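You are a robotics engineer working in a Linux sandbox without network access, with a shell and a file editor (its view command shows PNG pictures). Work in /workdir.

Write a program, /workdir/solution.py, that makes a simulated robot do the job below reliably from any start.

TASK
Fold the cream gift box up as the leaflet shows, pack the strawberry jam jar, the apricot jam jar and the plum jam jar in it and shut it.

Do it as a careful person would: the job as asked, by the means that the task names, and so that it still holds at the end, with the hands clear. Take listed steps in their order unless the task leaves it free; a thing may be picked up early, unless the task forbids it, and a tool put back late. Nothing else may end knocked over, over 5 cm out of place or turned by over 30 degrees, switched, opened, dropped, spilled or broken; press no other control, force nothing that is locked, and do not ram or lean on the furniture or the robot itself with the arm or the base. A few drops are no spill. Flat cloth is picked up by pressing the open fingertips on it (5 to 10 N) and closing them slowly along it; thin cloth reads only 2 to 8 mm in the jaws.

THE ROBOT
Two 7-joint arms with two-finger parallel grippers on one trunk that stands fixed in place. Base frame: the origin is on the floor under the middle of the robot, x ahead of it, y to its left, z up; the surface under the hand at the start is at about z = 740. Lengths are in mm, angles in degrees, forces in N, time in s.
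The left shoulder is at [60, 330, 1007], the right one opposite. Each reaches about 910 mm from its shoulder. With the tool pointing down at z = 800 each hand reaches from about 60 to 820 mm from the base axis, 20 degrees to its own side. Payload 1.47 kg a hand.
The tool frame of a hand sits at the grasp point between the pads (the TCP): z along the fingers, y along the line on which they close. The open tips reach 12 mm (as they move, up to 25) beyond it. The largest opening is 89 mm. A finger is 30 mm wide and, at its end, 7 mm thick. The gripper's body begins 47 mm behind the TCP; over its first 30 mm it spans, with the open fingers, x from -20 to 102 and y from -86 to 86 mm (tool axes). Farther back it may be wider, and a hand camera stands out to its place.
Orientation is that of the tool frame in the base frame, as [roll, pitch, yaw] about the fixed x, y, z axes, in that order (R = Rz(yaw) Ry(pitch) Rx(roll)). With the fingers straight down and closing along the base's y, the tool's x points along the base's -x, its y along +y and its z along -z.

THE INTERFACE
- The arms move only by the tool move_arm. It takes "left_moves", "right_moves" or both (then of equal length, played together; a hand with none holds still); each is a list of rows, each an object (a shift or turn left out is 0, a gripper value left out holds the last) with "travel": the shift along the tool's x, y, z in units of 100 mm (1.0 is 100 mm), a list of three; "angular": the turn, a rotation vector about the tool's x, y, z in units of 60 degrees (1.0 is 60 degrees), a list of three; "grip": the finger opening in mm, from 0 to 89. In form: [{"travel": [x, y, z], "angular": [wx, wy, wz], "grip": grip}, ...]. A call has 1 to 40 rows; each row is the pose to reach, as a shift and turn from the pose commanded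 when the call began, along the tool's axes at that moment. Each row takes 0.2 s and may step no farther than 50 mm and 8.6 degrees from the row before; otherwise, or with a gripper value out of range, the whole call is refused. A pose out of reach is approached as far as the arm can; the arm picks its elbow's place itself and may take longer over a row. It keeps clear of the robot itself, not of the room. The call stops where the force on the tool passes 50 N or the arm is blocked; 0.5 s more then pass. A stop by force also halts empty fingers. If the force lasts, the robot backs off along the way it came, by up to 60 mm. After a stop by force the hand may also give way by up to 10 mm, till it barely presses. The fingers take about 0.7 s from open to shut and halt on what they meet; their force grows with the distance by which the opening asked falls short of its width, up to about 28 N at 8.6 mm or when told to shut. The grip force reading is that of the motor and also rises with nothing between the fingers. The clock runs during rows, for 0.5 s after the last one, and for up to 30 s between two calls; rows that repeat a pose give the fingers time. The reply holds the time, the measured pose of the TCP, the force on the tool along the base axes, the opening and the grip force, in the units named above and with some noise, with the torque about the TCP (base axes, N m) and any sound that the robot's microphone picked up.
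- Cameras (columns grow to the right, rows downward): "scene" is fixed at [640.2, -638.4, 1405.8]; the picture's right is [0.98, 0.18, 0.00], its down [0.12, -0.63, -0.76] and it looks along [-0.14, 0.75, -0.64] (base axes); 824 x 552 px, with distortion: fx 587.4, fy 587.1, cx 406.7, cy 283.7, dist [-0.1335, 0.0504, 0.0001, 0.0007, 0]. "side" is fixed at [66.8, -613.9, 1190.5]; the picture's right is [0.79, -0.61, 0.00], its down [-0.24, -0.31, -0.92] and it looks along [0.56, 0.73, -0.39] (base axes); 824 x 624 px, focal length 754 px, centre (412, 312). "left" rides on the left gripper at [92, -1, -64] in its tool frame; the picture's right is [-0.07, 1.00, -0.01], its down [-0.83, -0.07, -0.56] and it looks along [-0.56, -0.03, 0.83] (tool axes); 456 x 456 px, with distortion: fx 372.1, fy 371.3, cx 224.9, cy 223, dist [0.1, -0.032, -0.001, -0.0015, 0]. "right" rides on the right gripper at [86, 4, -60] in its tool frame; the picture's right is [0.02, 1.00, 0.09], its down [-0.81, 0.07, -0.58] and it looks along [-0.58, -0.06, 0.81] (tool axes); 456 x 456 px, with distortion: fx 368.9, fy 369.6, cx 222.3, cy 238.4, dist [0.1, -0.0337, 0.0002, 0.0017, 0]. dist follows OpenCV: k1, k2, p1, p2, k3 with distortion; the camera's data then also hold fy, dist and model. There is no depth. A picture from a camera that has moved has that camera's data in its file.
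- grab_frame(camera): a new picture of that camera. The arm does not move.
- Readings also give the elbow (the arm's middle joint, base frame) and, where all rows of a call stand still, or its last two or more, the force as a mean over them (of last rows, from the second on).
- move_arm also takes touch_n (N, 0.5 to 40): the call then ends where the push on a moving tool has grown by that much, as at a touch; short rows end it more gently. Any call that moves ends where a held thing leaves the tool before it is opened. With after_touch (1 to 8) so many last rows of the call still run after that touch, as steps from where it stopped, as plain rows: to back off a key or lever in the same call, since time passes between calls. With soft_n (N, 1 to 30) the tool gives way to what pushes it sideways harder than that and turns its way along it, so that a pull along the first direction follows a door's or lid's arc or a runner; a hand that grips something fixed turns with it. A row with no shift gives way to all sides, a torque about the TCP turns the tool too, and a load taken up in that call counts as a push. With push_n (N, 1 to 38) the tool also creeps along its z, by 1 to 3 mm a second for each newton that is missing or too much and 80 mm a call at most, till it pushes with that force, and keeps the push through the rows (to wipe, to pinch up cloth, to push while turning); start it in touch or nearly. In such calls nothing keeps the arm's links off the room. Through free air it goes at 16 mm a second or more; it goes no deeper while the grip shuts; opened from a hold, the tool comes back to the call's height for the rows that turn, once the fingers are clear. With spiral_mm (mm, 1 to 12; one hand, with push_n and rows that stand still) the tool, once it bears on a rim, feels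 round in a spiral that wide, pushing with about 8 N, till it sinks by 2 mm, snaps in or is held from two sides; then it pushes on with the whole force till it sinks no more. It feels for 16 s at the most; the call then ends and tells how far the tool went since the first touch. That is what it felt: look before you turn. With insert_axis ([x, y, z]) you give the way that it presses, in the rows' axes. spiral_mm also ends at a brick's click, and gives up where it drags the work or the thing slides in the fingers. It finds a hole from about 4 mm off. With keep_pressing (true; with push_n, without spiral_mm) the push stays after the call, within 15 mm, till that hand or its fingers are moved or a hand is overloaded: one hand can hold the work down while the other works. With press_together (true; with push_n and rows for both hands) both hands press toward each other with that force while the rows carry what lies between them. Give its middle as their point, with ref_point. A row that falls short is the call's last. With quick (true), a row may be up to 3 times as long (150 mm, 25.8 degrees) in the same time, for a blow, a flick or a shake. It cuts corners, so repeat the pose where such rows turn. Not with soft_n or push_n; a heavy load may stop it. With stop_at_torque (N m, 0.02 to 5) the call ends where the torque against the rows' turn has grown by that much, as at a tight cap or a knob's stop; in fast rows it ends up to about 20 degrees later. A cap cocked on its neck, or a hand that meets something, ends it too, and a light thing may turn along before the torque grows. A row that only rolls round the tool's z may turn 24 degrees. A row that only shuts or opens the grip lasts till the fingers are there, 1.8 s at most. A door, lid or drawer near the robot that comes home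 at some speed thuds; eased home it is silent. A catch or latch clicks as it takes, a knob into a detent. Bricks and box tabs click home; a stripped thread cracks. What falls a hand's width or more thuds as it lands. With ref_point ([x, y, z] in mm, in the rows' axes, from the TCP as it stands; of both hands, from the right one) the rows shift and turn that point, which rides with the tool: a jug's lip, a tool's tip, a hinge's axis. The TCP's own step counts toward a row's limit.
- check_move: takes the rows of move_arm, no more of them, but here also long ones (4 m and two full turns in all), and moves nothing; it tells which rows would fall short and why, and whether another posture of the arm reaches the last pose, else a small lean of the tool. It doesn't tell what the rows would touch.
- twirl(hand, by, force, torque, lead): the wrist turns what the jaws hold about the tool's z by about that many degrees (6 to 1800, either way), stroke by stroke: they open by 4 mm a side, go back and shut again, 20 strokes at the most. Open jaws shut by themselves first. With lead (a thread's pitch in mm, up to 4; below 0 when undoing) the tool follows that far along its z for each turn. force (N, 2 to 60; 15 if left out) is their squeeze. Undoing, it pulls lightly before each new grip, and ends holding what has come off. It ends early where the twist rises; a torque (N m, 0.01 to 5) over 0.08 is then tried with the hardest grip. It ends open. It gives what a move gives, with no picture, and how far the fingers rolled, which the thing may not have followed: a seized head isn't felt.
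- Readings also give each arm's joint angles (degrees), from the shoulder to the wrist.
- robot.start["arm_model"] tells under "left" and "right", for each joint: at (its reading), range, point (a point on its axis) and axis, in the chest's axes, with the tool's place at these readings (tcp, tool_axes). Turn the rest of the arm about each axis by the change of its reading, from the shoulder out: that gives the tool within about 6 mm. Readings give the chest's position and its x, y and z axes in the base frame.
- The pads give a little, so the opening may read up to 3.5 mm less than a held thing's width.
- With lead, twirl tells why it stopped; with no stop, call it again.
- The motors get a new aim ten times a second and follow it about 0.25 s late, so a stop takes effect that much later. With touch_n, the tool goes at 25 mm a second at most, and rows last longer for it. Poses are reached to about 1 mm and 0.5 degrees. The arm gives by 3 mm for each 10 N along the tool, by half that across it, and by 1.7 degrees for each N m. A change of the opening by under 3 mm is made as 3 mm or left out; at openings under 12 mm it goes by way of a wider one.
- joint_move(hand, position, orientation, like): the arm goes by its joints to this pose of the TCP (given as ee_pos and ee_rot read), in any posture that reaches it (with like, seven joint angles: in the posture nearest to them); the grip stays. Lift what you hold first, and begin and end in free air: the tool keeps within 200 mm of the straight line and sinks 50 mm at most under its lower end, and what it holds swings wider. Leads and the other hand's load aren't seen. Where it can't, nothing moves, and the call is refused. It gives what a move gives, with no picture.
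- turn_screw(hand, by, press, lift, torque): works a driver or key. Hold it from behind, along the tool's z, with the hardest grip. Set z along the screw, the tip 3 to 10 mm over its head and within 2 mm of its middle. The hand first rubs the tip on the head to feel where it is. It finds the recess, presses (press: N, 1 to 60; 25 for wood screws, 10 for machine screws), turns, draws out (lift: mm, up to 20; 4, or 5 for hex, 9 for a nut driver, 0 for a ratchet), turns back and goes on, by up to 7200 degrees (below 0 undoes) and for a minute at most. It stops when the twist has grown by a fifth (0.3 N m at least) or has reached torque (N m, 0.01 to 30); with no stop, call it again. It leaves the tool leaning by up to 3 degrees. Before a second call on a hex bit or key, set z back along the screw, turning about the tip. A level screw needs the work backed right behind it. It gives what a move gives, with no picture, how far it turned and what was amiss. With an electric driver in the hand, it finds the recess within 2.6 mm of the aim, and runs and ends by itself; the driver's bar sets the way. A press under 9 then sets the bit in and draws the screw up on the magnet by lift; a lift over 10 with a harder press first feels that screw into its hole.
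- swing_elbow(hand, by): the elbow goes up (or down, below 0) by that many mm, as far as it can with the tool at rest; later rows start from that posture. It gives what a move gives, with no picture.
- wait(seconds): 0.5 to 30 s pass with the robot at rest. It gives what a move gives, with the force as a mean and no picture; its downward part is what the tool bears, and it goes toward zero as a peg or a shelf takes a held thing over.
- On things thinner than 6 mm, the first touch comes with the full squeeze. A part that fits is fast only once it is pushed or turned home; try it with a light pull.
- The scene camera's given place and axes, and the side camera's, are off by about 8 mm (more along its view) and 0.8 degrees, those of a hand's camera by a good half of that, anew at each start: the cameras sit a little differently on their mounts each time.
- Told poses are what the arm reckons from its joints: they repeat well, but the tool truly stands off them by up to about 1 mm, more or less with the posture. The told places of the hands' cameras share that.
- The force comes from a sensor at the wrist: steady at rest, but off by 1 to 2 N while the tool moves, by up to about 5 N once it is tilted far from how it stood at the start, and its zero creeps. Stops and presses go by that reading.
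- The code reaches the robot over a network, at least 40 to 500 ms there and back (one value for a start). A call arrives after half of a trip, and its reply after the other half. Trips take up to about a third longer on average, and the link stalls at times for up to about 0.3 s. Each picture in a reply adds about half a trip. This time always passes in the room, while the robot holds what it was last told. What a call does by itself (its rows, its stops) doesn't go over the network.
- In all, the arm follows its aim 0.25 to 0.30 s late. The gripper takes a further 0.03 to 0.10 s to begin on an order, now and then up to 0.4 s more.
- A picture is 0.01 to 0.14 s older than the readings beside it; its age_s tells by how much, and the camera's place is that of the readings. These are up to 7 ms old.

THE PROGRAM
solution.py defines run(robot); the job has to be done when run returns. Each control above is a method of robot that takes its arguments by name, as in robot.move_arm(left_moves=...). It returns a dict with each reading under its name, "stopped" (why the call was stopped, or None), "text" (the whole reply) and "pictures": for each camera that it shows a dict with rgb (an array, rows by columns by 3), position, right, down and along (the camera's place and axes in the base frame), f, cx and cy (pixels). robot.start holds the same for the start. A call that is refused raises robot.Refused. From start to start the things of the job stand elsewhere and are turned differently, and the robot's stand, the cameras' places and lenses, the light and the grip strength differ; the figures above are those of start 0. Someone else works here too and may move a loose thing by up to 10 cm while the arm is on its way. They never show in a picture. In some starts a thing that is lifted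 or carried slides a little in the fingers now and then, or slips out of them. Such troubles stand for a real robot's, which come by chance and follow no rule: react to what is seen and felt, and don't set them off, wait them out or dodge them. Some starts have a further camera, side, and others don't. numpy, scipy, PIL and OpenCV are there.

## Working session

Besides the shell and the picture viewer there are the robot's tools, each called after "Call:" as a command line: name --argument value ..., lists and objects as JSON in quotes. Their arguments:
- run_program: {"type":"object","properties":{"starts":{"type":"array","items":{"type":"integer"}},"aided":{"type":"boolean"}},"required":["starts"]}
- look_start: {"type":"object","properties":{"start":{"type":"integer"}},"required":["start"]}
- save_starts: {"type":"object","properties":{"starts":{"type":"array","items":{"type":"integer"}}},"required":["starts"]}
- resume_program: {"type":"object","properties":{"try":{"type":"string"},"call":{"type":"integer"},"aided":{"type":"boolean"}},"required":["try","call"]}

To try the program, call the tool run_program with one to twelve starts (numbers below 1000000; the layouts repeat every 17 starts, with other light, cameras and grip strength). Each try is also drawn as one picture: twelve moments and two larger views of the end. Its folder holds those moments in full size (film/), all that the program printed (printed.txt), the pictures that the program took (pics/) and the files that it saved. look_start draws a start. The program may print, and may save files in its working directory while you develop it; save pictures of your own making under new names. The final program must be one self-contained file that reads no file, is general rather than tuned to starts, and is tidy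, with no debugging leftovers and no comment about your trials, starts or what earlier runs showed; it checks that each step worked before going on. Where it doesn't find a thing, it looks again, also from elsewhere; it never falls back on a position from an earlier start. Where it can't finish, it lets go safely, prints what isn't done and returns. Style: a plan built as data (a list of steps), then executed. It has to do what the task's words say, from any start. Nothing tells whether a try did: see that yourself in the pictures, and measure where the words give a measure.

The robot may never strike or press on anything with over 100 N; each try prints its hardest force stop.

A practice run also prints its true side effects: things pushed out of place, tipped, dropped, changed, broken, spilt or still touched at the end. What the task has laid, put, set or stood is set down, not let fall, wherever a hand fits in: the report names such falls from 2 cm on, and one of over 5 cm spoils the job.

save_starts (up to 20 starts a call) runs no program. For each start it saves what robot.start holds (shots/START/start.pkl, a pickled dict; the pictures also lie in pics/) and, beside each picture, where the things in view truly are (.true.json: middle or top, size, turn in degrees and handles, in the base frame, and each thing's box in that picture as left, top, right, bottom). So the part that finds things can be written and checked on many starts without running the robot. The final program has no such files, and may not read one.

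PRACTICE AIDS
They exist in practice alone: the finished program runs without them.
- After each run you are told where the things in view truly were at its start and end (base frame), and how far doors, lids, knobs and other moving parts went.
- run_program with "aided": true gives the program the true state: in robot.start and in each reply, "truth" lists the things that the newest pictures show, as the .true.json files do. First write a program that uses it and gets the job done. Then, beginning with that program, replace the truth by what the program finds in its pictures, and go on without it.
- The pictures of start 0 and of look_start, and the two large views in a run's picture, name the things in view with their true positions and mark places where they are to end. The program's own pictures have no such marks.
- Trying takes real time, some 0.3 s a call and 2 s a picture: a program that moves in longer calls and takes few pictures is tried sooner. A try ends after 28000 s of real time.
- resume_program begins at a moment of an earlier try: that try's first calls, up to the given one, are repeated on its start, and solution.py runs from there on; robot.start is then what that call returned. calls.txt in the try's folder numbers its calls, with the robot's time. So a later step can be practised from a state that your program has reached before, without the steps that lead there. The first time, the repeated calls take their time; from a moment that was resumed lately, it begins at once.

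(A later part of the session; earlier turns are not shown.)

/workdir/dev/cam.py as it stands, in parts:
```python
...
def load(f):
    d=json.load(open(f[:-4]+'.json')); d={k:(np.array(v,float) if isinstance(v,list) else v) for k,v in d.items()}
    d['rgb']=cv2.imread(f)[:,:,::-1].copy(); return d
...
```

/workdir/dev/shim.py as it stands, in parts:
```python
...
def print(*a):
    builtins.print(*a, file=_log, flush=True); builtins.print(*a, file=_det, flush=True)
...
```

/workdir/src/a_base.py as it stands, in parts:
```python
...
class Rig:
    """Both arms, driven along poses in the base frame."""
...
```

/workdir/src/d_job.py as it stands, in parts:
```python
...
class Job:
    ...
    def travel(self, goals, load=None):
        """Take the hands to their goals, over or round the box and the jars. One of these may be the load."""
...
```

```bash
cd /workdir && cat src/g_fold.py src/h_plan.py
```

```text
# ---------------------------------------------------------------- steps: folding
# A crease springs back to about half of the angle that it was bent to, so each one is overbent.

FRONT, BACK = -1, 1
END_NAME = {FRONT: "front", BACK: "back"}
PAD = 16
ARM_STIFFNESS = 2.2


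def view_from_side(hands):
    hands.fly((200, 0, 110), FROM_SIDE, 60)


def view_from_front(hands):
    hands.fly((180, -80, 110), down(-100), 60)


def view_from_above(hands):
    hands.fly((200, -20, 190), down(-20), 89)


def view_wings(hands):
    hands.fly((150, 25, 175), lean(FROM_MIDDLE, 0, 45), 50)


def hold_down(hands, x, opening, force):
    axes, spot = lean(FROM_SIDE, 0, 22), (PAD, 0, 0)
    hands.stop_pressing(50)
    hands.fly((x, 0, 55), axes, opening, spot)
    hands.touch(vec(x, 0, CARD), axes, opening, spot)
    hands.press(force)
    hands.job.locate(hands.job.look())
    if np.linalg.norm(hands.tip(spot)[:2] - (x, 0)) > 8:
        raise Setback("the blank has moved")


def hold_inside(hands):
    """Nudge the lid back with the hand and press on the base between the raised walls."""
    hands.fly((60, -65, 85), FROM_SIDE, 30)
    hands.go([((60, -4, 85), FROM_SIDE, 30)], step=25)
    hands.touch(vec(60, -4, CARD), FROM_SIDE, 30)
    hands.press(22)


def leave_hold(hands, out):
    hands.stop_pressing(90)
    hands.shift((out, -20, 0))
    view_from_front(hands)


def hold_side_wall(hands):
    axes = lean(FROM_FRONT, -90, hands.lean_needed((90, 0, 0), 8, 25))
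    hands.fly((100, -30, 85), axes, 26)
    hands.go([(point, axes, 26) for point in ((89.8, -12, 75), (89.8, -8, 30))])
    hands.go([((89.8, -8, 30), axes)])
    hands.shift((0, 0, -2), step=1, rest=1)
    if hands.rig.pose(hands.name).opening < 6:
        raise Setback("the fingers missed the side wall")


def leave_side_wall(hands):
    hands.shift((0, 0, 2), 26, rest=3)
    hands.shift((0, -12, 60))
    Hands(hands.job, *HANDS).fly((250, -60, 170), down(-70), 60)


def rub_up_edge(hands, edge, path, force=7):
    """Push a pad against a cut edge that lies on the table and carry it up along a path of (in, up)."""
    def at(inward, up):
        return vec(edge[0] + PAD - inward, edge[1], up), FROM_SIDE

    hands.fly(*at(-9, 40))
    level = hands.touch(*at(-9, 0), otherwise=0.5) - 0.2
    unloaded, inward = hands.force()[0], force / ARM_STIFFNESS
    for _ in range(4):
        hands.go([at(inward, level)], step=3, rest=1)
        lacking = force - (hands.force()[0] - unloaded)
        if abs(lacking) < 1.8:
            break
        inward += lacking / ARM_STIFFNESS
    hands.go([at(inward + more, level + up) for more, up in path], step=7, rest=1)
    hands.go([at(-12, path[-1][1]), at(-12, path[-1][1] + 20)], step=12)


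def bend_ear(hands, end):
    path = [(51 - 51 * cosd(a) + 2.5 * sind(a), 51 * sind(a) + 2.5 * cosd(a) - 2.5) for a in np.linspace(0, 45, 8)[1:]]
    rub_up_edge(hands, (140, 78 * end), path)
    view_from_side(hands)


def bend_side(hands):
    rub_up_edge(hands, (212, 0), [(0.6, 10), (3, 21), (6.5, 32), (11.5, 42), (21, 52)])
    hands.fly((230, -80, 90), down(-100), 60)


def raise_wall(hands, end, tilt):
    """Get a finger under the bent ear, pinch it and swing its wall up. The hand begins tilted toward that end."""
    axes = rot(EY, 45) @ lean(down(90 * end), 90 * end, tilt)
    grip = vec(107, 78 * end, 18.5)

    def under(point, opening=44):
        return point, axes, opening, (0, end * opening / 2, 0)

    def raised(by):
        return swung(grip, axes, (0, HALF_DEPTH * end, CARD / 2), end * EX, by)

    low = 8 + PAD * sind(tilt) * cosd(45)
    hands.fly(*under((150, 78 * end, 45)))
    hands.go([under((145, 78 * end, low)), under((130, 78 * end, low))]
             + [under(grip + (1.5, 0, -1.5), opening) for opening in (44, 34, 24, 14, 6)] + [(grip, axes)], step=12, rest=3)
    if hands.rig.pose(hands.name).opening < 0.5:
        raise Setback("the fingers missed the ear")
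    hands.go([raised(by) for by in range(5, 66, 5)], rest=1)
    point, turned = raised(32)
    hands.go([raised(by) for by in (56, 48, 40, 32)] + [(point, turned, 30)] * 3 + [(point - 50 * turned[:, 2], turned, 30)])
    hands.shift((20, 0, 30))
    view_from_side(hands)


def push_until_hard(hands, pushing, spot):
    """Fold a wall on inward until it lies almost on the base."""
    for angle in range(148, 190, 5):
        hands.go([pushing(angle)], step=3, rest=2)
        if np.linalg.norm(hands.force()) > 40 or hands.tip(spot)[2] < 13:
            return


def pad_on_flap(angle, length, overlap):
    """Where (out, up) from its hinge a pad's corner is that pushes a flap's rim to the angle."""
    if angle <= 90:
        return length * cosd(angle) + 1.5 * sind(angle), max(5, 1.5 + length * sind(angle) - overlap)
    return point_on_flap(angle, length - overlap)


def point_on_flap(angle, radius):
    """A point (out, up) of a flap's outer face."""
    return radius * cosd(angle) + 1.5 * sind(angle), 1.5 + radius * sind(angle) - 1.5 * cosd(angle)


def crease_back_wall(hands):
    """Pull the lid upright by its rim, then slide down behind it and overbend the back wall."""
    spot = (PAD, 0, 0)

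    def at(x, out, up, tilt, opening):
        return (x, HALF_DEPTH + out, up), lean(FROM_FRONT, 90, tilt), opening, spot

    def pulling(angle):
        return at(32, *pad_on_flap(angle, 218, 25), np.interp(angle, (30, 70, 90, 110), (-15, 0, 0, 15)), 30)

    def pushing(angle, radius=53, x=0, opening=0):
        return at(x, *point_on_flap(angle, radius), np.interp(angle, (122, 137, 160), (25, 18, 10)), opening)

    hands.fly((150, -20, 200), down(-110), 30)
    hands.fly(*at(32, 198, 165, -20, 30))
    hands.go([at(32, 211, 85, -15, 30)] + [pulling(angle) for angle in range(30, 111, 10)])
    hands.go([pushing(118, 130, 15, 30), pushing(120, 80), pushing(122), pushing(130), pushing(140)], step=20)
    push_until_hard(hands, pushing, spot)
    hands.go([pushing(150), pushing(135), pushing(125, 55), pushing(115, 130, 15), pulling(100), pulling(85),
              at(32, 16, 235, 0, 30)], rest=2)
    hands.fly((60, -100, 235), FROM_FRONT, 60)


def crease_front_wall(hands):
    """Push the front wall up by its rim and overbend it."""
    spot, x, start = (-PAD, 0, 0), -24, min(hands.box["front wall"], 90)

    def pushing(angle, away=0):
        out, up = pad_on_flap(angle, WALL_HEIGHT, np.interp(angle, (20, 45, 90, 130), (16, 10, 7, 8)))
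        return (x, -HALF_DEPTH - out - away, up), lean(FROM_FRONT, -90, np.interp(angle, (90, 130), (0, 20))), 0, spot

    hands.fly((x, -125, 90), FROM_FRONT, 0, spot)
    hands.go([pushing(start, 10)] + [pushing(angle) for angle in np.linspace(start, 140, 16)], step=15)
    push_until_hard(hands, pushing, spot)
    hands.go([pushing(angle) for angle in range(150, 74, -15)] + [((x, -80, 75), FROM_FRONT, 0, spot)], rest=2)
    hands.fly((150, -120, 110), FROM_FRONT, 60)


def fold_ear(hands, end):
    """Sweep the ear round its hinge from behind, and on until it lies almost against its wall."""
    outside = lean(FROM_FRONT, 0, 42)
    inside = lean(outside, -90, 14) if end == BACK else outside

    def at(x, inward, z=14, axes=outside):
        return (x, end * (57.5 - inward), z), axes

    hands.fly(*at(185, -60, 40))
    hands.go([at(160, -60), at(113, -60)], step=25)
    hands.go([at(116, -50), at(126, -34), at(131, -16), at(129, 0), at(123, 13), at(113, 24, 15), at(97, 32, 17, inside),
              at(80, 41, 18, inside), at(64, 38, 18, inside), at(59, 29, 18, inside)], step=14, rest=1)
    hands.go([at(62, 38, 22, inside), at(66, 40, 78, inside), ((165, -20, 85), outside)], step=25)


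def raise_side(hands):
    """Slip a finger under the bent side panel and swing it upright."""
    def at(x, z):
        return (x, -2, z), lean(FROM_FRONT, 0, 40), 24, (0, -12, 0)

    def raised(angle, radius=104):
        return at(SIDE_HINGE + radius * cosd(angle), 1.5 + radius * sind(angle))

    hands.fly(*at(226, 40))
    hands.go([at(224, 6.5), at(212, 6.5), at(200, 7)] + [raised(angle) for angle in range(10, 101, 10)], step=20)
    hands.go([raised(85), raised(70), raised(55), raised(50, 150)], step=30)
    hands.fly((205, -70, 130), down(-110), 60)


def astride(hands, inner, outer, z):
    """The fingers on either side of a side wall, with their inner faces at those X."""
    tilt = hands.lean_needed((60, 0, 0), 0, 15)
    return Tip(((inner + outer) / 2, -4, z + PAD * sind(tilt)), lean(FROM_FRONT, -90, tilt), outer - inner)


def roll_over(hands):
    """Push the raised side upright and its inner wall on over the ears."""
    tilt = hands.lean_needed((60, 0, 0), 0, 15)

    def pushing(x, z, opening=56):
        axes = lean(down(np.interp(x, (90, 200), (-90, -115))), -90, tilt)
        return (x, -4, z), axes, opening, (0, opening / 2 + 5, 0)

    def raising(angle):
        return pushing(SIDE_HINGE + 102 * cosd(angle), 1.5 + 102 * sind(angle), np.interp(angle, (45, 85), (16, 56)))

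    def rolling(outer, roll):
        top = WALL_HEIGHT * heading(outer)[:2] + WALL_TOP * heading(outer + roll / 2)[:2]
        return pushing(*(top + point_on_flap(outer + roll, 45) + (SIDE_HINGE, PAD * sind(tilt))))

    hands.fly(*pushing(215, 120, 16))
    hands.go([pushing(215, 55, 16)] + [raising(angle) for angle in range(32, 93, 10)] + [rolling(87, 30)], step=20)
    hands.go([rolling(85, roll) for roll in (45, 60, 75, 90)], step=7)


def catch_sprung_side(hands):
    """Push a side that was rolled before upright with one finger, and bring the other down on its inner wall."""
    def at(x, z, tilt):
        return (x, -4, z), lean(astride(hands, 0, 0, 0).axes, 0, tilt), 50, (0, -25, 0)

    hands.fly(*at(165, 70, 45))
    hands.go([at(150, 46, 45), at(125, 46, 45), at(100, 50, 42), at(101, 52, 20)], step=10)


def roll_side(hands):
    """Roll the inner wall in, squeeze both walls together and press its tabs into their slots."""
    def go(places, **options):
        return hands.go([astride(hands, *place) for place in places], **options)

    rolled_before, clicks = hands.name in hands.job.rolled, hands.rig.clicks
    (catch_sprung_side if rolled_before else roll_over)(hands)
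    hands.job.rolled.add(hands.name)
    if go([(51, 104, 61), (52, 102, 53), (53, 100, 46), (57, 98, 33), (60, 98, 25), (63, 98, 17)][rolled_before:],
          step=4, rest=1, touch_n=15):
        raise Setback("the inner wall jammed")
    go([(67, 97, 16), (71, 96, 17), (75, 95.5, 18), (79, 95, 19), (83, 95, 20), (89.8, 89.8, 20)], step=1, rest=4)
    if not 7 < hands.rig.pose(hands.name).opening < 13:
        raise Setback("the inner wall did not come down")
    go([(89.8, 89.8, z) for z in (6, 6, 6, 14)], step=1.5, rest=1)
    go([(84.5, 99, 14)] * 5 + [(78, 102, z) for z in (18, 18, 80, 80)] + [(88, 88, 75)] * 3)
    go([(87, 87, 66), (87, 87, 49)], step=2, rest=1)
    go([(87, 87, 80)])
    if hands.rig.clicks == clicks and not rolled_before:
        raise Setback("the tabs did not click home")
    view_from_front(hands)


def bend_wings(hands):
    """Pinch the wings of the upright lid from above and turn them forward."""
    axes, grip = lean(FROM_MIDDLE, 0, 22), vec(116, 54, 128)

    def turned(angle):
        return swung(grip, axes, (WING_HINGE, 54, 0), -EZ, angle)

    hands.fly((230, -30, 210), axes, 30)
    hands.fly((150, 54, 200), axes, 30)
    hands.go([(grip, axes, 30)])
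    hands.go([(grip, axes)])
    hands.go([turned(angle) for angle in range(8, 97, 8)])
    point, axes_at_rest = turned(50)
    hands.go([turned(angle) for angle in range(90, 49, -8)] + [(point, axes_at_rest, 30)] * 3
             + [(point - 45 * axes_at_rest[:, 2], axes_at_rest, 30)])
    view_wings(hands)


def crease_wings(hands):
    """Take each wing and the lid between the fingers and close the wing onto the lid."""
    axes = lean(FROM_MIDDLE, 0, 55)

    def at(x, front, back):
        return (x, front, 126), axes, back - front, (PAD, (front - back) / 2, 0)

    def closed(angle, radius, back):
        return at(82.5 + radius * cosd(angle), 56 - radius * sind(angle), back)

    hands.fly(*at(140, 25, 70))
    hands.go([at(125, 27, 70), closed(50, 38, 68), closed(75, 37, 68), closed(100, 35, 66)], step=10)
    hands.go([closed(120, 35, 65), closed(140, 34, 63), closed(160, 33, 61), at(50, 52, 60)], step=6, rest=2)
    hands.go([closed(150, 33, 62), closed(120, 35, 66), closed(95, 40, 68), at(110, 14, 70), at(130, 14, 70)], step=15)
    view_wings(hands)


def on_flap(lid, flap, along):
    """A point (Y, Z) of the tuck flap's outer face, or with a flap angle of 0 and along below 0, of the lid's."""
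    hinge = vec(57.5, 59.3) + LID_LENGTH * heading(90 + lid)[:2]
    return hinge + along * heading(90 + lid + flap)[:2] + 1.5 * heading(lid + flap)[:2]


def bend_flap(hands):
    """Press on the tuck flap's top edge and carry it forward and down."""
    axes, lid = down(-110), hands.box["lid"] + 1.36 * (hands.box["back wall"] - 90)
    y, z = on_flap(lid, 0, FLAP_LENGTH)
    hands.fly((150, -40, 245), axes)
    hands.go([((0, y, 240), axes)])
    offset = hands.touch(vec(0, y, z - 1), axes) - z

    def bent(more, flap):
        return (0, *on_flap(lid + more, flap, FLAP_LENGTH) + (0, offset)), axes

    hands.go([bent(3, 15), bent(6, 30), bent(8, 45)], step=5)
    hands.go([bent(10, 60), bent(12, 75), bent(13, 88)], step=7)
    hands.go([bent(10, 70), bent(7, 50)])
    hands.shift((0, 0, 30))
    hands.fly((110, 0, 240), FROM_SIDE, 50)


def behind_wall(x, y, z):
    return (x, y, z), lean(down(102), 12, 62), 0, (-PAD, 0, 0)


def back_the_box(hands):
    """Set the fingertips behind the back wall, so that it can't give way."""
    hands.fly(*behind_wall(150, 85, 80))
    hands.go([behind_wall(110, 80, 45), behind_wall(45, 72, 38)])
    hands.go([behind_wall(45, 55.5, 38)], step=3)


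def leave_back(hands):
    hands.go([behind_wall(45, 72, 38), behind_wall(150, 85, 80)], step=20)
    hands.fly((200, 0, 170), FROM_SIDE, 60)


def shut_lid(hands):
    """With one finger on the flap and one on the lid, steer the flap in behind the front wall, then press."""
    x = -35

    def steering(lid, flap, along=32, squeeze=0):
        front = on_flap(lid, flap, along)
        span = on_flap(lid, 0, -34) - squeeze * heading(lid)[:2] - front
        tilt, opening = (azimuth_of(span), np.linalg.norm(span)) if azimuth_of(span) > -18 else (-18, 52)
        return Tip((x, *front), lean(FROM_MIDDLE, -90, tilt), opening, (0, -opening / 2, 0))

    def pressing(lid, tilt):
        return (x, *on_flap(lid, 0, -34)), lean(FROM_MIDDLE, -90, tilt), 48, (0, 24, 0)

    first = steering(0, 46, 29)
    hands.fly(*first._replace(point=(x, first.point[1], 230)))
    hands.go([steering(0, 48, 29), steering(8, 60, 30), steering(18, 72, 31), steering(32, 84)], step=10)
    for lid, flap in ((42, 94), (52, 106), (58, 115), (64, 118), (70, 115), (74, 106)):
        hands.go([steering(lid, flap, squeeze=1)], step=5, rest=1)
    for lid, tilt in ((76, 20), (80, 6), (86, -5), (91, -8)):
        hands.go([pressing(lid, tilt)], step=4, rest=1)
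    hands.shift((0, 0, 40), step=10, rest=3)
    hands.shift((0, 0, 90))
    hands.fly((110, -70, 150), down(-100), 60)


# ---------------------------------------------------------------- the plan

Step = namedtuple("Step", "name hands action arguments folds checks back", defaults=((), None, {}, 0))
Step.__doc__ = """An action of some hands. After a step with folds (panels and their usual angles) the box is
found anew, and the panels in checks must lie in their ranges. A failed step is taken up again, back steps earlier."""

TRIES = 3


def end_wall_steps(end, tilt):
    wall, ear = f"{END_NAME[end]} wall", f"right {END_NAME[end]} ear"
    return [
        Step(f"bend the {ear} up", [RIGHT], bend_ear, [end], {ear: 19}, {ear: (12, 70)}),
        Step(f"raise the {wall}", [RIGHT], raise_wall, [end, tilt], {wall: 26, ear: 24}, {wall: (17, 80)}, back=1),
    ]


def overbend_step(end, action):
    wall = f"{END_NAME[end]} wall"
    ears = {f"{side} {END_NAME[end]} ear": -43 for side in HANDS}
    return Step(f"fold the {wall} upright", [RIGHT], action, [], {wall: 98, "lid": 0, **ears}, {wall: (84, 120)})


def side_steps(side):
    outer, top, inner = f"{side} outer wall", f"{side} wall top", f"{side} inner wall"
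    ears = {end: f"{side} {END_NAME[end]} ear" for end in (FRONT, BACK)}
    return [Step(f"fold the {ear} in", [side], fold_ear, [end], {ear: 83}, {ear: (68, 115)}) for end, ear in ears.items()] + [
        Step(f"bend the {side} side up", [side], bend_side, [], {outer: 1, top: 10, inner: 2}, {top: (4, 60)}),
        Step(f"raise the {side} side", [side], raise_side, [], {outer: 40, top: 15, inner: 3}, {outer: (28, 80)}, back=1),
        Step(f"roll the {inner} in", [side], roll_side, [],
             {outer: 90, top: 89, inner: 91, ears[FRONT]: 90, ears[BACK]: 90, "front wall": 89.5, "back wall": 89.5},
             {outer: (83, 97)}),
    ]


PLAN = [
    Step("find the blank and the jars", HANDS, survey),
    Step("set aside the jars that are in the way", HANDS, clear_jars),
    Step("slide the blank to the work place", [RIGHT], slide_blank),
    Step("measure the blank closely", HANDS, calibrate),
    Step("hold the base down", [LEFT], hold_down, [50, 60, 22], back=2),
    *end_wall_steps(BACK, 28),
    *end_wall_steps(FRONT, 12),
    Step("hold the left side down", [LEFT], hold_down, [184, 85, 28]),
    overbend_step(BACK, crease_back_wall),
    overbend_step(FRONT, crease_front_wall),
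    Step("hold the base between the walls", [RIGHT], hold_inside),
    Step("let go of the left side", [LEFT], leave_hold, [0], {"back wall": 89}, {"back wall": (70, 110)}),
    *side_steps(LEFT),
    Step("hold the left wall", [LEFT], hold_side_wall),
    Step("let go of the base", [RIGHT], leave_hold, [130], {}),
    *side_steps(RIGHT),
    Step("let go of the left wall", [LEFT], leave_side_wall, [], {}),
    Step("pack the first jar", HANDS, pack_jar, [(0, 24)], {}),
    Step("pack the second jar", HANDS, pack_jar, [(35, -16)], {}),
    Step("pack the third jar", HANDS, pack_jar, [(-35, -16)], {}),
    Step("bend the lid's wings", HANDS, bend_wings, [], {"left lid wing": 48, "right lid wing": 48},
         {"left lid wing": (25, 100), "right lid wing": (25, 100)}),
    Step("fold the lid's wings", HANDS, crease_wings, [], {"left lid wing": 91, "right lid wing": 91, "lid": 0},
         {"left lid wing": (80, 110), "right lid wing": (80, 110)}),
    Step("bend the tuck flap", [RIGHT], bend_flap, [], {"tuck flap": 45, "lid": 6}, {"tuck flap": (33, 80)}),
    Step("back the box", [LEFT], back_the_box, [], {}),
    Step("shut the lid", [RIGHT], shut_lid, [], {"lid": 90, "tuck flap": 89}, {"lid": (86, 100)}),
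    Step("take the hands away", [LEFT], leave_back, [], {"lid": 90}, {"lid": (86, 100)}),
]


def faults(job, step):
    """Look at the box and list the step's folds that are not as they should be."""
    if step.folds is not None:
        job.locate(job.look(), step.folds, step.checks)
    return [f"the {panel} stands at {job.box[panel]:.0f} degrees"
            for panel, (low, high) in step.checks.items() if not low <= job.box[panel] <= high]


def take_step(job, step):
    hands = Hands(job, *step.hands)
    step.action(hands, *step.arguments)
    if faults(job, step):
        view_from_above(hands)
        seen = faults(job, step)
        if seen:
            raise Setback(" and ".join(seen))


def recover(job, step):
    """Get the step's hands clear, renew the other hand's hold and see how the box stands now."""
    free = [hand for hand in step.hands if not (job.carry and job.carry.hand == hand)]
    if job.table:
        Hands(job, *free).back_off()
        for hand, force in list(job.presses.items()):
            Hands(job, hand).press(force)
        view_from_above(Hands(job, *free))
        faults(job, step._replace(folds=step.folds or {}))


def let_go(job):
    """Put back a jar that is still in the hand and take both hands off the box."""
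    if job.carry:
        job.carry.set_aside(job.carry.jar.origin)
    for hand in HANDS:
        Hands(job, hand).back_off()


def attempt(action, job, *arguments):
    """Run an action and return what went wrong, or None."""
    try:
        action(job, *arguments)
    except (Setback, job.robot.Refused) as trouble:
        return trouble
    return None


def run(robot):
    job, index, failures = Job(robot), 0, [0] * len(PLAN)
    while index < len(PLAN):
        step = PLAN[index]
        trouble = attempt(take_step, job, step)
        if trouble is None:
            index += 1
            continue
        print(f"Could not {step.name}: {trouble}.")
        failures[index] += 1
        if failures[index] == TRIES:
            attempt(let_go, job)
            print("Not done:", "; ".join(step.name for step in PLAN[index:]) + ".")
            return
        attempt(recover, job, step)
        index -= step.back
    print("The box is folded, packed and shut.")
```

```bash
cd /workdir && cat dev/shim.py dev/mk.py dev/kin.py dev/k5.py
```

```text
# ======================= dev shim
import pickle, builtins, time, traceback, os
np.set_printoptions(precision=1, suppress=True, linewidth=220)
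_log = open('log.txt', 'w'); _det = open('detail.txt', 'w')
def print(*a):
    builtins.print(*a, file=_log, flush=True); builtins.print(*a, file=_det, flush=True)
def short(k): return ''.join(w[0] for w in k.split())
class Spy:
    def __init__(s, robot):
        s.r = robot; s.start = robot.start; s.Refused = robot.Refused; s.n = 0; s.npic = 0; s.T = {}; s.fresh = {}; s.job = None; s.note(robot.start)
    def note(s, rep):
        tr = rep.get('truth') or []
        for t in tr['things'] if isinstance(tr, dict) else tr:
            s.T[t['name'].replace('cream gift box ', '')] = s.fresh[t['name'].replace('cream gift box ', '')] = t
    def box(s):
        T = s.fresh
        if 'cream gift box' not in T: return None
        t = T['cream gift box']; ys = [t['yaw']]
        for k, o in (('front wall', 180), ('back wall', 0), ('right outer wall', 90), ('left outer wall', -90), ('lid', 0)):
            if k in T: ys.append(t['yaw'] + wrap(azimuth_of(T[k]['axis']) + o - t['yaw']))
        return Box(dict(x=t['centre'][0], y=t['centre'][1], z=(sum(t['foot_top_z']) + t['centre'][2]) / 3 - 1.5, yaw=np.mean(ys), tilt=t['tilt'], **{k: v['now'] for k, v in T.items() if 'now' in v and k in PANEL_INDEX}))
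    def __getattr__(s, name):
        def call(**kw):
            rep = getattr(s.r, name)(**kw); s.n += 1
            if name == 'grab_frame': s.npic += 1; rep['pictures'][kw['camera']]['call'] = s.n
            else: s.fresh = {}
            s.note(rep)
            if name != 'grab_frame' and s.job:
                job = s.job; job.rig.reply = rep; out = f"  [{s.n}] {rep['time']:.0f}"
                for h in HANDS:
                    H = Hands(job, h); mv = '*' if h + '_moves' in kw else ' '
                    out += f" |{mv}{h[0]} {H.tip() if job.box else job.rig.pose(h).position} F{H.force() if job.box else ''} g{rep[h + '_grip_width']}"
                b = s.box()
                if b: out += ' ' + ' '.join(f"{short(k)}={v:.0f}" for k, v in sorted(b.state.items()) if k in PANEL_INDEX and abs(v) > 1.5) + ' @%d,%d,%d/%.1f/%d' % (b['x'], b['y'], b['z'], b['yaw'], b['tilt'])
                builtins.print(re.sub(' +', ' ', out), file=_det, flush=True)
                if name == 'joint_move': builtins.print('   JM', vec(*s.trace[-1][1][kw['hand']][0]) if s.trace else '', vec(*rep[kw['hand'] + '_joint angles']), file=_det)
                if rep['left_elbow'][1] > 350 and 'left_moves' in kw: print('   !! elbow', s.n, rep['left_elbow'])
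                if any(rep[h + '_joint angles'][5] < 3 and h + '_moves' in kw for h in HANDS): print('   !! J6', s.n)
                s.trace.append((s.n, {h: (rep[h + '_joint angles'], rep[h + '_elbow'], rep[h + '_ee_pos'], rep[h + '_ee_rot'], rep[h + '_grip_width']) for h in HANDS}))
                for k, v in rep.items():
                    if not k.startswith(('left_', 'right_', 'chest', 'text', 'time', 'truth', 'pictures', 'arm_model', 'stopped in row', 'stops so far'))  and (k, str(v)) not in s.said and 'joints allow' not in k and v:
                        if 'so far' in k: s.said.add((k, str(v)))
                        if 'blocked' in str(v): print('   joints', rep['left_joint angles'], rep['left_elbow'], rep['right_joint angles'])
                        quiet = k == 'stopped' and ('changed by as' in v or 'held thing' in v)
                        builtins.print('   !!', s.n, k, v, file=_det, flush=True) if quiet else print('   !!', s.n, k[:150], str(v)[:150])
            return rep
        return call
    trace = []; said = set()
_locate = Job.locate; LOCS = []
def pose4(b): return vec(b['x'], b['y'], b['z'], b['yaw'])
def compare(job, keys=()):
    t = job.robot.box(); b = job.box
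    out = ' '.join(f"{short(k)}={b[k]:.0f}" + (f"({t[k]:.0f})" if t and k in t.state else '') for k in PANEL_INDEX if k in keys or t and k in t.state and abs(t[k] - b[k]) > 5)
    return (f"err{wrap(pose4(b) - pose4(t))} " if t else f"{pose4(b)} ") + out
def locate(self, views, expected=None, unsure=(), **kw):
    prior = self.box.state; t0 = time.time(); _locate(self, views, expected, unsure, **kw); t = self.robot.box(); n, a = agreement(self.box, views)
    LOCS.append(dict(step=self.stepname, prior=prior, expected=expected, unsure=list(unsure), truth=t and t.state, got=self.box.state, views=[(v.camera, v.picture.get('call'), v.spheres, v.mount.copy()) for v in views]))
    pickle.dump(LOCS, open('locs.pkl', 'wb'))
    print(re.sub(' +', ' ', f"     loc {n} {a:.2f} {compare(self, unsure)}"))
    if CFG.get('truth') and t: self.box = self.box.changed({k: v for k, v in t.state.items() if k in unsure and abs(v - self.box[k]) > 6 or k in ('x', 'y', 'yaw') and abs(wrap(v - self.box[k])) > 2})
    if CFG.get('truth'): self.box = self.box.changed({k: expected[k] for k in unsure if not (t and k in t.state) and abs(self.box[k] - expected[k]) > 12})
Job.locate = locate
PLAN0 = list(PLAN); _take = take_step; SAVED = {}
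def take_step(job, step):
    i = [s is step for s in PLAN0].index(True); job.stepname = step.name
    SAVED[job.robot.n] = (i, dict(box=job.box and job.box.state, work=job.work_place and job.work_place.state, jars=[j.state for j in job.jars], packed=[j.state for j in job.packed], presses=dict(job.presses), mounts={k: v.copy() for k, v in job.mounts.items()}, aim={h: tuple(p) for h, p in job.rig.aim.items()}))
    pickle.dump(dict(steps=SAVED, table=job.table and job.table.__dict__, start={k: v for k, v in job.start0.items() if k in ('arm_model', 'chest position')}, trace=Spy.trace), open('state.pkl', 'wb'))
    if i >= CFG.get('stop', 99): raise SystemExit
    print(f"{i} [{job.robot.n}] t={job.rig.reply['time']:.0f} {step.name}")
    try: _take(job, step)
    except Setback as e:
        print('   SETBACK', str(e)[:200])
        if CFG.get('halt'): job.look(); raise SystemExit
        raise
    if step.action in (survey, calibrate): print('    ', compare(job), 'work', pose4(job.work_place), 'jars', *[j.origin[:2].round() for j in job.jars])
_init = Job.__init__
def init(self, robot):
    global FIRST
    spy = Spy(robot); self.start0 = robot.start
    if RESUME:
        import base64, zlib
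        R = pickle.loads(zlib.decompress(base64.b64decode(RESUME))); i, S = R['state']; self.start0 = R['start']
        spy.start = {**robot.start, **R['start'], 'pictures': S['mounts']}
        if 'left_ee_pos' not in robot.start: spy.start = {**robot.wait(seconds=.5), **R['start'], 'pictures': S['mounts']}; R['n'] += 1
        _init(self, spy); spy.n = R['n']
        self.mounts = S['mounts']; self.box = Box(S['box']); self.work_place = Box(S['work']); self.jars = [Jar(j) for j in S['jars']]; self.packed = [Jar(j) for j in S['packed']]; self.presses = S['presses']
        self.table = Table.__new__(Table); self.table.__dict__.update(R['table']); self.rig.aim = {h: Pose(*p) for h, p in S['aim'].items()}
        del PLAN[:CFG.get('first', i)]
    else: _init(self, spy)
    spy.job = self
Job.__init__ = init
_run = run
def run(robot):
    try: _run(robot); print('END')
    except SystemExit: print('HALT')
    except Exception: print(traceback.format_exc()[-1200:])
    S = pickle.load(open('state.pkl', 'rb')); S['trace'] = Spy.trace; pickle.dump(S, open('state.pkl', 'wb'))
"""mk.py [final] | [key=value ...] [resume=runs/X:step]"""
import sys, glob, pickle, base64, zlib, py_compile
src=''.join(open(f).read() for f in sorted(glob.glob('/workdir/src/[a-z]_*.py')))
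if sys.argv[1:]!=['final']:
    cfg=dict(a.split('=') for a in sys.argv[1:]); res=None; extra=cfg.pop('extra',None)
    if 'resume' in cfg:
        d,st=cfg.pop('resume').split(':'); d=glob.glob(f'/workdir/runs/{d}*')[0]; S=pickle.load(open(d+'/state.pkl','rb'))
        n=int(st); print('resume',d,'call',n,'step',S['steps'][n][0])
        res=base64.b64encode(zlib.compress(pickle.dumps(dict(state=S['steps'][n],table=S['table'],start=S['start'],n=n)))).decode()
    src+=f"\nCFG={ {k:int(v) for k,v in cfg.items()} }\nRESUME={res!r}\n"+open('/workdir/dev/shim.py').read()+(open(f'/workdir/dev/{extra}.py').read() if extra else '')
open('/workdir/solution.py','w').write(src); py_compile.compile('/workdir/solution.py',doraise=True)
"""kinematic dry run of PLAN for given work places"""
from off import *
import off
np.set_printoptions(precision=0)
def track(K,j,p,R):
    j=j.copy(); free=[0,1,3,4,5,6]
    for _ in range(12):
        tcp,tool,pts,sp=K.forward(j)
        e=np.r_[p-tcp,300*Rotation.from_matrix(R@tool.T).as_rotvec()]
        if np.linalg.norm(e)<.5: break
        J=np.vstack([np.cross(sp,tcp-pts).T,300*sp.T])[:,free]
        s=np.degrees(np.linalg.solve(J.T@J+30*np.eye(6),J.T@e)); j[free]+=s*min(1,15/np.abs(s).max())
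    return j,np.linalg.norm(e),pts
def balls(pts,p,R,g):
    B=[(*q,48) for q in np.linspace(pts[3],pts[4],5)]+[(*q,50) for q in np.linspace(pts[4],pts[6],3)]
    B+=[(*(p+R@vec(*a[:3])),a[3]) for a in ((0,0,-85,45),(90,0,-80,25),(0,g/2+25,-45,20),(0,-g/2-25,-45,20),(0,0,-247,45))]
    return np.array(B)
class Sim:
    def __init__(s,st):
        s.start=st; s.K={h:Kinematics(st,h) for h in HANDS}; s.P={}; s.j={}; s.B={}; s.log=[]
        for h in HANDS:
            p,R=vec(500,-SIGN[h]*200,1060),down(SIGN[h]*-90); s.P[h]=(p,R,89); s.j[h]=s.K[h].inverse(p,R)[0]; s.B[h]=balls(s.K[h].forward(s.j[h])[2],p,R,89)
        s.start={**st,**s.rep()}
    def rep(s):
        r={'stopped':None}
        for h in HANDS:
            p,R,g=s.P[h]; r.update({h+'_ee_pos':p,h+'_ee_rot':Rotation.from_matrix(R).as_euler('xyz',degrees=True),h+'_grip_width':max(g,9),h+'_joint angles':s.j[h],h+'_force':np.zeros(3)})
        return r
    def wait(s,**k): return s.rep()
    def move_arm(s,**k):
        hs=[h for h in HANDS if h+'_moves' in k]; P0=dict(s.P)
        for i in range(len(k[hs[0]+'_moves'])):
            for h in hs:
                r=k[h+'_moves'][i]; p0,R0,_=P0[h]; p=p0+R0@vec(*r['travel'])*100; R=R0@Rotation.from_rotvec(vec(*r['angular'])*60,degrees=True).as_matrix()
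                s.P[h]=(p,R,r['grip']); s.j[h],e,pts=track(s.K[h],s.j[h],p,R); s.B[h]=balls(pts,p,R,r['grip']); w=p-247*R[:,2]-s.K[h].shoulder
                a,b=s.B[LEFT],s.B[RIGHT]; gap=(np.linalg.norm(a[:,None,:3]-b[:,:3],axis=2)-a[:,None,3]-b[:,3]).min()
                s.log.append((h,*s.j[h],e,np.linalg.norm(pts[4]-s.K[h].shoulder)+e,np.linalg.norm((pts[4]-s.K[h].shoulder)[:2]),gap))
        return s.rep()
def touch(self,point,axes,opening=0,spot=(0,0,0),**k): self.go([(point,axes,opening,spot)]); return point[2]
Hands.touch=touch; Job.look=lambda *a,**k:[]; Job.find_jar_again=lambda s,j,v:j; Carry.holds=lambda s:True
Job.locate=lambda s,v,e=None,*a,**k:setattr(s,'box',s.box.changed(e or {}))
def dry(work,first=3,only=None,table=None,jars=None,box=None):
    sim=Sim(startof(0)); job=Job(sim); job.box=job.work_place=Box(dict(zip(('x','y','z','yaw'),work))); out={}
    if table: job.table,job.jars,job.box=table,list(jars),box
    for i,st in enumerate(PLAN):
        if i<first or st.action is pack_jar and not table or only and i not in only: continue
        sim.log=[]
        try: st.action(Hands(job,*st.hands),*st.arguments)
        except Setback as e: print(i,e)
        job.locate([],st.folds)
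        for h in HANDS:
            L=np.array([l[1:] for l in sim.log if l[0]==h])
            if len(L): out[i,h]=dict(j5=np.abs(L[:,4]).max(),j6=-L[:,5].min(),j7=np.abs(L[:,6]).max(),far=L[:,8].max(),near=-L[:,9].min(),gap=-L[:,10].min(),L=L)
            sim.j[h]=sim.K[h].inverse(*sim.P[h][:2])[0]; job.rig.reply=sim.rep()
    return out
LIM=dict(j5=150,j6=-12,j7=170,far=630,near=-150,gap=-15)
def report(res,everything=False):
    for key in sorted({k for r in res.values() for k in r}):
        t=''
        for q,lim in LIM.items():
            bad=sorted([(r[key][q],n) for n,r in res.items() if key in r and r[key][q]>lim],reverse=True)
            if bad: t+=f' {q}:'+','.join(f'{v*np.sign(lim):.0f}@{n}' for v,n in bad[:5])+(f'+{len(bad)-5}' if len(bad)>5 else '')
        if t: print(key[0],key[1][0],PLAN[key[0]].action.__name__,t)
if __name__=='__main__':
    W=pickle.load(open('/workdir/dev/work.pkl','rb')); only=[int(a) for a in sys.argv[1:]]
    report({i:dry(w,only=only) for i,w in W.items() if i in (0,1,2,5,7,10,12,13,14,15,16)})
from kin import *
W=pickle.load(open('work.pkl','rb')); sim=Sim(startof(0)); job=Job(sim); H=Hands(job,RIGHT); K=sim.K[RIGHT]
print({i:tuple(round(x) for x in w) for i,w in W.items()})
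for cam in (-90,):
 for tilt in (0,12,22,32):
  for ln,up in ((45,65),(45,52),(30,65),(60,65),(60,55),(70,60)):
    t=''
    for i in (5,13,0,2,15):
        job.box=Box(dict(zip(('x','y','z','yaw'),W[i]))); L=[]; j=None
        for s in np.linspace(0,1,14):
            ax=rot(EY,45+s*(ln-45))@lean(down(cam),-90,tilt); P=H.pose(RIGHT,swung(vec(107,-78,18.5),ax,(0,-56.5,1.5),-EX,s*up))
            j=K.inverse(P.position,P.axes)[0] if j is None else track(K,j,P.position,P.axes)[0]; L.append(j)
        L=np.array(L); t+=f' | {L[:,4].max():4.0f}{L[:,5].min():4.0f}{np.abs(L[:,6]).max():4.0f}'
    print(cam,f'{tilt:3}',ln,up,t)
```

```bash
cd /workdir/dev && python3 - <<'E'
import re
s=open('kin.py').read()
s=s.replace("Hands.touch=touch;","Job.travel=lambda s,goals,load=None:s.rig.travel(goals,load is None); Rig.raise_elbow=lambda *a:None\nHands.touch=touch;")
open('kin.py','w').write(s)
E
python3 k5.py; python3 kin.py
```

```text
{0: (452, -22, 740, -90), 1: (448, 18, 735, -90), 2: (488, -68, 738, -94), 3: (448, -8, 747, -90), 4: (448, 2, 739, -90), 5: (418, 82, 743, -92), 6: (448, 8, 735, -90), 7: (438, 58, 743, -92), 8: (442, 32, 740, -90), 9: (448, 22, 742, -90), 10: (608, -142, 738, -106), 11: (462, -48, 746, -90), 12: (438, 48, 739, -90), 13: (412, 52, 749, -92), 14: (508, 2, 737, -98), 15: (562, -242, 748, -102), 16: (442, 28, 730, -90)}
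-90   0 45 65  |  104  35 184 |  100  37 183 |   80  45 183 |   77  46 184 |   58  55 187
-90   0 45 52  |  104  35 176 |  100  37 174 |   80  45 174 |   77  46 174 |   58  55 176
-90   0 30 65  |  104  35 193 |  100  37 191 |   80  45 189 |   77  46 189 |   58  55 190
-90   0 60 65  |  104  35 175 |  100  37 174 |   80  45 176 |   77  46 178 |   58  55 183
-90   0 60 55  |  104  35 166 |  100  37 165 |   80  45 168 |   77  46 169 |   58  55 174
-90   0 70 60  |  104  35 163 |  100  37 162 |   80  45 166 |   77  46 168 |   58  55 175
-90  12 45 65  |  134  30 186 |  128  31 185 |  104  39 184 |   99  40 184 |   75  48 186
-90  12 45 52  |  134  30 177 |  128  31 176 |  104  39 174 |   99  40 174 |   75  48 175
-90  12 30 65  |  134  28 194 |  128  30 192 |  104  38 189 |   99  39 189 |   75  48 188
-90  12 60 65  |  134  30 177 |  128  31 176 |  104  39 177 |   99  40 178 |   75  48 183
-90  12 60 55  |  134  30 167 |  128  31 167 |  104  39 168 |   99  40 168 |   75  48 173
-90  12 70 60  |  134  30 165 |  128  31 164 |  104  39 167 |   99  40 168 |   75  48 174
-90  22 45 65  |  160  25 189 |  154  26 188 |  126  35 185 |  121  36 185 |   93  44 186
-90  22 45 52  |  160  25 178 |  154  26 177 |  126  35 174 |  121  36 174 |   93  44 174
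-90  22 30 65  |  160  21 196 |  154  22 194 |  126  31 190 |  121  33 190 |   93  42 187
-90  22 60 65  |  160  29 179 |  154  30 179 |  126  37 179 |  121  39 179 |   93  45 183
-90  22 60 55  |  160  29 168 |  154  30 168 |  126  38 168 |  121  39 168 |   93  45 172
-90  22 70 60  |  160  31 166 |  154  31 166 |  126  38 168 |  121  39 169 |   93  45 174
-90  32 45 65  |    3 -77 116 |   -1 -81 119 |  148  28 187 |  142  30 187 |  112  38 186
-90  32 45 52  |    3 -77 116 |   -1 -81 119 |  148  28 175 |  142  30 174 |  112  38 174
-90  32 30 65  |    3 -77 116 |   -1 -81 119 |  148  23 192 |  142  25 191 |  112  34 187
-90  32 60 65  |    3 -77 116 |   -1 -81 119 |  148  34 181 |  142  35 181 |  112  42 184
-90  32 60 55  |    3 -77 116 |   -1 -81 119 |  148  35 168 |  142  36 169 |  112  43 172
-90  32 70 60  |    3 -77 116 |   -1 -81 119 |  148  38 169 |  142  39 170 |  112  44 175
18 the tabs did not click home
25 the tabs did not click home
18 the tabs did not click home
25 the tabs did not click home
18 the tabs did not click home
25 the tabs did not click home
18 the tabs did not click home
25 the tabs did not click home
18 the tabs did not click home
25 the tabs did not click home
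18 the tabs did not click home
25 the tabs did not click home
18 the tabs did not click home
25 the tabs did not click home
18 the tabs did not click home
25 the tabs did not click home
18 the tabs did not click home
25 the tabs did not click home
18 the tabs did not click home
25 the tabs did not click home
18 the tabs did not click home
25 the tabs did not click home
3 l calibrate  far:732@10,730@15
8 r raise_wall  j7:191@10,188@14,186@7,186@5,186@12+6
10 r crease_back_wall  far:676@10,637@14,635@15
11 r crease_front_wall  j6:11@15 j7:174@15
15 l fold_ear  j7:216@15 far:700@10,672@15
17 l raise_side  j7:175@15
23 r bend_side  j7:176@15
25 r roll_side  j7:172@15
26 l leave_side_wall  j7:180@15,177@0,176@2,171@1
26 r leave_side_wall  j7:178@16,178@12,177@14,177@1,174@7+2
30 l bend_wings  j7:173@15 far:661@10,646@15
30 r bend_wings  j7:173@12,172@14
31 l crease_wings  far:640@10
33 l back_the_box  far:742@10,693@15
34 r shut_lid  far:685@10,656@14,640@5,640@7,635@12+1
35 l leave_back  far:738@10,697@15
```

```bash
cd /workdir/dev && cat off.py | head -50; python3 - <<'E'
import pickle,glob,numpy as np
np.set_printoptions(precision=0,suppress=True,linewidth=200)
for d in sorted(glob.glob('/workdir/runs/062*')):
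    S=pickle.load(open(d+'/state.pkl','rb')); steps=sorted(S['steps'])
    print(d); last=None
    for n,t in S['trace']:
        j,e,p,r,g=t['left']
        if e[1]>345 and (last is None or np.abs(np.array(j)-last).max()>3):
            last=np.array(j); st=S['steps'][max(s for s in steps if s<n)][0]
            print('  ',n,'step',st,np.array(j),np.array(e),np.array(p))
print(S['start']['arm_model']['left']['range'])
E
```

```text
"""offline helpers"""
import glob, json, pickle, time, sys, os
src=''.join(open(f).read() for f in sorted(glob.glob('/workdir/src/[a-z]_*.py')))
exec(compile(src,'all','exec'))
np.set_printoptions(precision=2,suppress=True,linewidth=200)
def loadpic(f):
    d=json.load(open(f[:-4]+'.json')); d['rgb']=cv2.imread(f)[:,:,::-1].copy(); return d
class FakeRobot:
    def __init__(s,start): s.start=start
def startof(i): return pickle.load(open(f'/workdir/shots/{i}/start.pkl','rb'))
def truthof(i):
    T={}
    for f in glob.glob(f'/workdir/shots/{i}/pics/*.true.json'):
        d=json.load(open(f)); d=d['things'] if isinstance(d,dict) else d
        for t in d: T[t['name']]=t
    return T
def truebox(T):
    t=T['cream gift box']; ys=[]
    for k,o in (('front wall',180),('back wall',0),('right outer wall',90),('left outer wall',-90),('lid',0)):
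        if 'cream gift box '+k in T:
            a=T['cream gift box '+k]['axis']; ys.append(t['yaw']+wrap(azimuth_of(a)+o-t['yaw']))
    s=dict(x=t['centre'][0],y=t['centre'][1],z=(sum(t['foot_top_z'])+t['centre'][2])/3-1.5,yaw=np.mean(ys+[t['yaw']]))
    s.update({k[15:]:v['now'] for k,v in T.items() if 'now' in v and k.startswith('cream')}); return Box(s)
def survey46(i):
    st=startof(i); rig=Rig(FakeRobot(st),st); mounts={c:np.zeros(6) for c in ('left','right','scene','side')}; V=[]
    poses=((340,200,180),(470,190,90),(480,190,0),(330,330,-90)); k=0
    for f in sorted(glob.glob(f'/workdir/runs/046_start{i}/pics/*.png')):
        c=f[:-4].split('_')[-1]
        if '000_' in f: rig.reply=st
        else:
            x,y,az=poses[min(3,k//2)]; k+=1; r=dict(st)
            for h in HANDS:
                p,R=vec(x,-SIGN[h]*y,1060),down(az*SIGN[h]); r[h+'_ee_pos']=p; r[h+'_ee_rot']=Rotation.from_matrix(R).as_euler('xyz',degrees=True); r[h+'_joint angles']=rig.arms[h].inverse(p,R)[0]
            rig.reply=r
        V.append(View(c,loadpic(f),robot_spheres(rig,c),mounts[c]))
    return V,mounts
def overlay(box,view,sc=1,window=3):
    im=cv2.resize(view.rgb[:,:,::-1].astype(np.uint8),None,fx=sc,fy=sc,interpolation=cv2.INTER_CUBIC); o=visible_outline(box,view)
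    if len(o.index):
        off,cl=match_edges(view,o,window)
        for p,d,c in zip(o.pixels,off,cl): cv2.circle(im,tuple(np.round(((p+.5)*sc-.5)*8).astype(int).tolist()),8,(0,160,0) if abs(d)<1.5 and c>.3 else (0,0,255),-1,cv2.LINE_AA,3)
    return im
def montage(ims,cols,name='out',h=None):
    if h: ims=[cv2.resize(i,None,fx=h/i.shape[0],fy=h/i.shape[0],interpolation=cv2.INTER_AREA) for i in ims]
    rows=[ims[i:i+cols] for i in range(0,len(ims),cols)]
    W=max(sum(i.shape[1] for i in r) for r in rows); M=np.zeros((sum(max(i.shape[0] for i in r) for r in rows),W,3),np.uint8); y=0
    for r in rows:
        x=0
        for i in r: M[y:y+i.shape[0],x:x+i.shape[1]]=i; x+=i.shape[1]
        y+=max(i.shape[0] for i in r)
/workdir/runs/062_start13
   101 step 3 [ 32. -21. -19. 132.  -8.  68. -30.] [  20.  376. 1298.] [427. 262. 995.]
   103 step 3 [ 32. -22. -18. 120.  -7.  81. -30.] [  16.  376. 1298.] [ 427.  261. 1074.]
   113 step 3 [ 21. -25.  -7. 142.  -3.  63.  30.] [ -11.  363. 1294.] [390. 253. 961.]
   115 step 3 [ 20. -28.  -6. 131.  -3.  77.  30.] [ -22.  366. 1291.] [ 389.  253. 1041.]
   123 step 3 [ 22. -26.  -8. 142.  -4.  63.  30.] [ -11.  367. 1294.] [391. 255. 962.]
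   125 step 3 [ 22. -28.  -7. 131.  -4.  77.  30.] [ -21.  369. 1291.] [ 390.  255. 1042.]
/workdir/runs/062_start14
   1 step 0 [  31.  -23.  -11.  124.   -4.   78. -158.] [   9.  373. 1297.] [ 408.  219. 1056.]
   6 step 0 [  20.  -22.   -2.  124.   -1.   78. -162.] [   2.  353. 1298.] [ 407.  219. 1056.]
/workdir/runs/062_start2
   1 step 0 [  29.  -18.   -7.  124.   -2.   74. -157.] [  25.  357. 1301.] [ 420.  194. 1034.]
/workdir/runs/062_start4
   85 step 3 [  46.  -18.  -23.  133.   -8.   64. -112.] [  43.  376. 1301.] [418. 191. 971.]
   219 step 13 [  42.  -17.  -17.  151.   -7.   45. -138.] [  43.  366. 1302.] [368. 182. 869.]
   225 step 14 [  28.  -16.   -3.  151.   -1.   45. -143.] [  34.  347. 1303.] [370. 183. 870.]
   250 step 16 [  26.  -17.   -9.  156.   -4.   41. -149.] [  29.  354. 1302.] [370. 234. 850.]
   259 step 17 [  36.  -19.  -15.  149.   -6.   50. -133.] [  28.  370. 1300.] [380. 210. 890.]
   265 step 18 [  22.  -19.   -1.  149.   -0.   49. -138.] [  19.  347. 1301.] [379. 209. 890.]
   441 step 30 [ 12. -21.  -9. 140.  21.  62. -96.] [   4.  350. 1299.] [419. 245. 972.]
/workdir/runs/062_start5
   7 step 0 [  46.  -14.  -23.  115.   -6.   78. -116.] [  59.  360. 1303.] [ 450.  190. 1060.]
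   73 step 3 [  47.  -30.  -33.  139.  -17.   68. -119.] [   6.  428. 1283.] [400. 277. 975.]
/workdir/runs/062_start7
   7 step 0 [  33.  -13.  -12.  115.   -3.   78. -118.] [  53.  348. 1304.] [ 450.  190. 1060.]
[[-175.0, 175.0], [-116.0, 118.0], [-175.0, 175.0], [-3.0, 181.0], [-175.0, 175.0], [-95.0, 178.0], [-175.0, 175.0]]
```

```bash
cd /workdir && cat dev/ed.py && sed -n 50,100p dev/off.py && cat dev/sm.py
```

```text
import re
def sub(f,*pairs):
    p=f'/workdir/src/{f}.py'; s=open(p).read()
    for a,b in zip(pairs[::2],pairs[1::2]):
        assert s.count(a)==1,(s.count(a),a); s=s.replace(a,b)
    open(p,'w').write(s)
def redef(f,name,new):
    """replace a top-level def or a method"""
    p=f'/workdir/src/{f}.py'; L=open(p).read().split('\n')
    ix=[i for i,l in enumerate(L) if re.match(rf'(    )?def {name}\(',l)]; assert len(ix)==1,(name,ix); i=ix[0]; ind=len(L[i])-len(L[i].lstrip()); j=i+1
    while j<len(L) and (not L[j].strip() or len(L[j])-len(L[j].lstrip())>ind): j+=1
    if new.strip():
        while not L[j-1].strip(): j-=1
    L[i:j]=new.strip('\n').split('\n') if new.strip() else []; open(p,'w').write('\n'.join(L))
        y+=max(i.shape[0] for i in r)
    cv2.imwrite(f'/workdir/dev/v/{name}.png',M)
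def pose4(b): return vec(b['x'],b['y'],b['z'],b['yaw'])
def startviews(i):
    st=startof(i); rig=Rig(FakeRobot(st),st); M={c:np.zeros(6) for c in st['pictures']}
    return [View(c,p,robot_spheres(rig,c),M[c]) for c,p in st['pictures'].items()],M
def picfiles(run):
    calls=[int(l.split()[0]) for l in open(run+'/calls.txt') if 'grab_frame' in l]
    fs=sorted(glob.glob(run+'/pics/*.png'),key=lambda f:int(os.path.basename(f).split('_')[0]))
    return dict(zip(calls[::-1],fs[::-1]))
def locs(run):
    for d in sorted(glob.glob(f'/workdir/runs/{run}'+('' if 'start' in run else '*'))):
        if not os.path.exists(d+'/locs.pkl'): continue
        F=picfiles(d)
        for l in pickle.load(open(d+'/locs.pkl','rb')):
            l['run']=os.path.basename(d); l['V']=lambda l=l,F=F:[View(c,loadpic(F[n]),sp,m.copy()) for c,n,sp,m in l['views'] if F[n].endswith(c+'.png') or 1/0]
            yield l
def views_of(run,a,b,mounts=None):
    d=glob.glob(f'/workdir/runs/{run}')[0]; S=pickle.load(open(d+'/state.pkl','rb')); F=picfiles(d); st={**startof(0),**S['start']}; rig=Rig(FakeRobot(st),st); V=[]
    if mounts is None: mounts=S['steps'][max(n for n in S['steps'] if n<=a or n==min(S['steps']))][1]['mounts']
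    for n in sorted(F):
        if a<=n<=b:
            t=[x for x in S['trace'] if x[0]<n][-1][1]; rig.reply={f'{h}_{k}':v for h in HANDS for k,v in zip(('joint angles','elbow','ee_pos','ee_rot','grip_width'),t[h])}
            c=F[n][:-4].split('_')[-1]; V.append(View(c,loadpic(F[n]),robot_spheres(rig,c),mounts[c]))
    return V,mounts,rig
def survey_off(run):
    V,M,rig=views_of(run,0,22); guess=Box({"x": 520, "y": -60, "z": 740, "yaw": 0})
    box = search_place(search_place(guess, V[:8], 372, 180, 12), V, 24, 6, 4)
    for c in M: aim_camera(box,V,c)
    return fit(box, V, {"x": 20, "y": 20, "z": 10, "yaw": 5}, M, (14, 10, 8, 5, 3, 2, 2, 2)),V,M,rig
"""sm.py run : only the unusual lines of each log"""
import sys,glob,re
for d in sorted(glob.glob(f'/workdir/runs/{sys.argv[1]}'+('' if 'start' in sys.argv[1] else '*')),key=lambda d:int(d.split('start')[1])):
    print('==',d.split('/')[-1]); step=None; el=0; n=0
    for l in open(d+'/log.txt'):
        l=re.sub(' +',' ',l.rstrip()).replace('out of reach, approached as far as the arm can','OOR').replace('; the commanded pose is now the measured one','').replace('stopped stopped','').replace('(the readings are from after the stop)','').replace('the force on the tool passed its limit at','')
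        if re.match(r'\d+ \[',l): step=l; n=0; continue
        if '!! elbow' in l: el=max(el,float(l.split(',')[1])); continue
        if 'heard click' in l or l.startswith('Could not'): continue
        m=re.match(r' (?:loc \d+ ([\d.]+) )?err\[(.*?)\](.*)',l)
        if m:
            e=list(map(float,m[2].split()))
            if max(abs(e[0]),abs(e[1]))<2 and abs(e[3])<.9 and float(m[1] or 1)>.55 and all(abs(int(a)-int(b))<9 for a,b in re.findall(r'=(-?\d+)\((-?\d+)\)',m[3])): continue
        elif re.match(r' loc \d+ ([\d.]+)',l) and float(l.split()[2])>.55 or ' work [' in l: continue
        if step: print(step); step=None
        n+=1
        if n<5 or 'SETB' in l or not l.startswith(' '): print(l[:150])
    print('  elbow',el)
```

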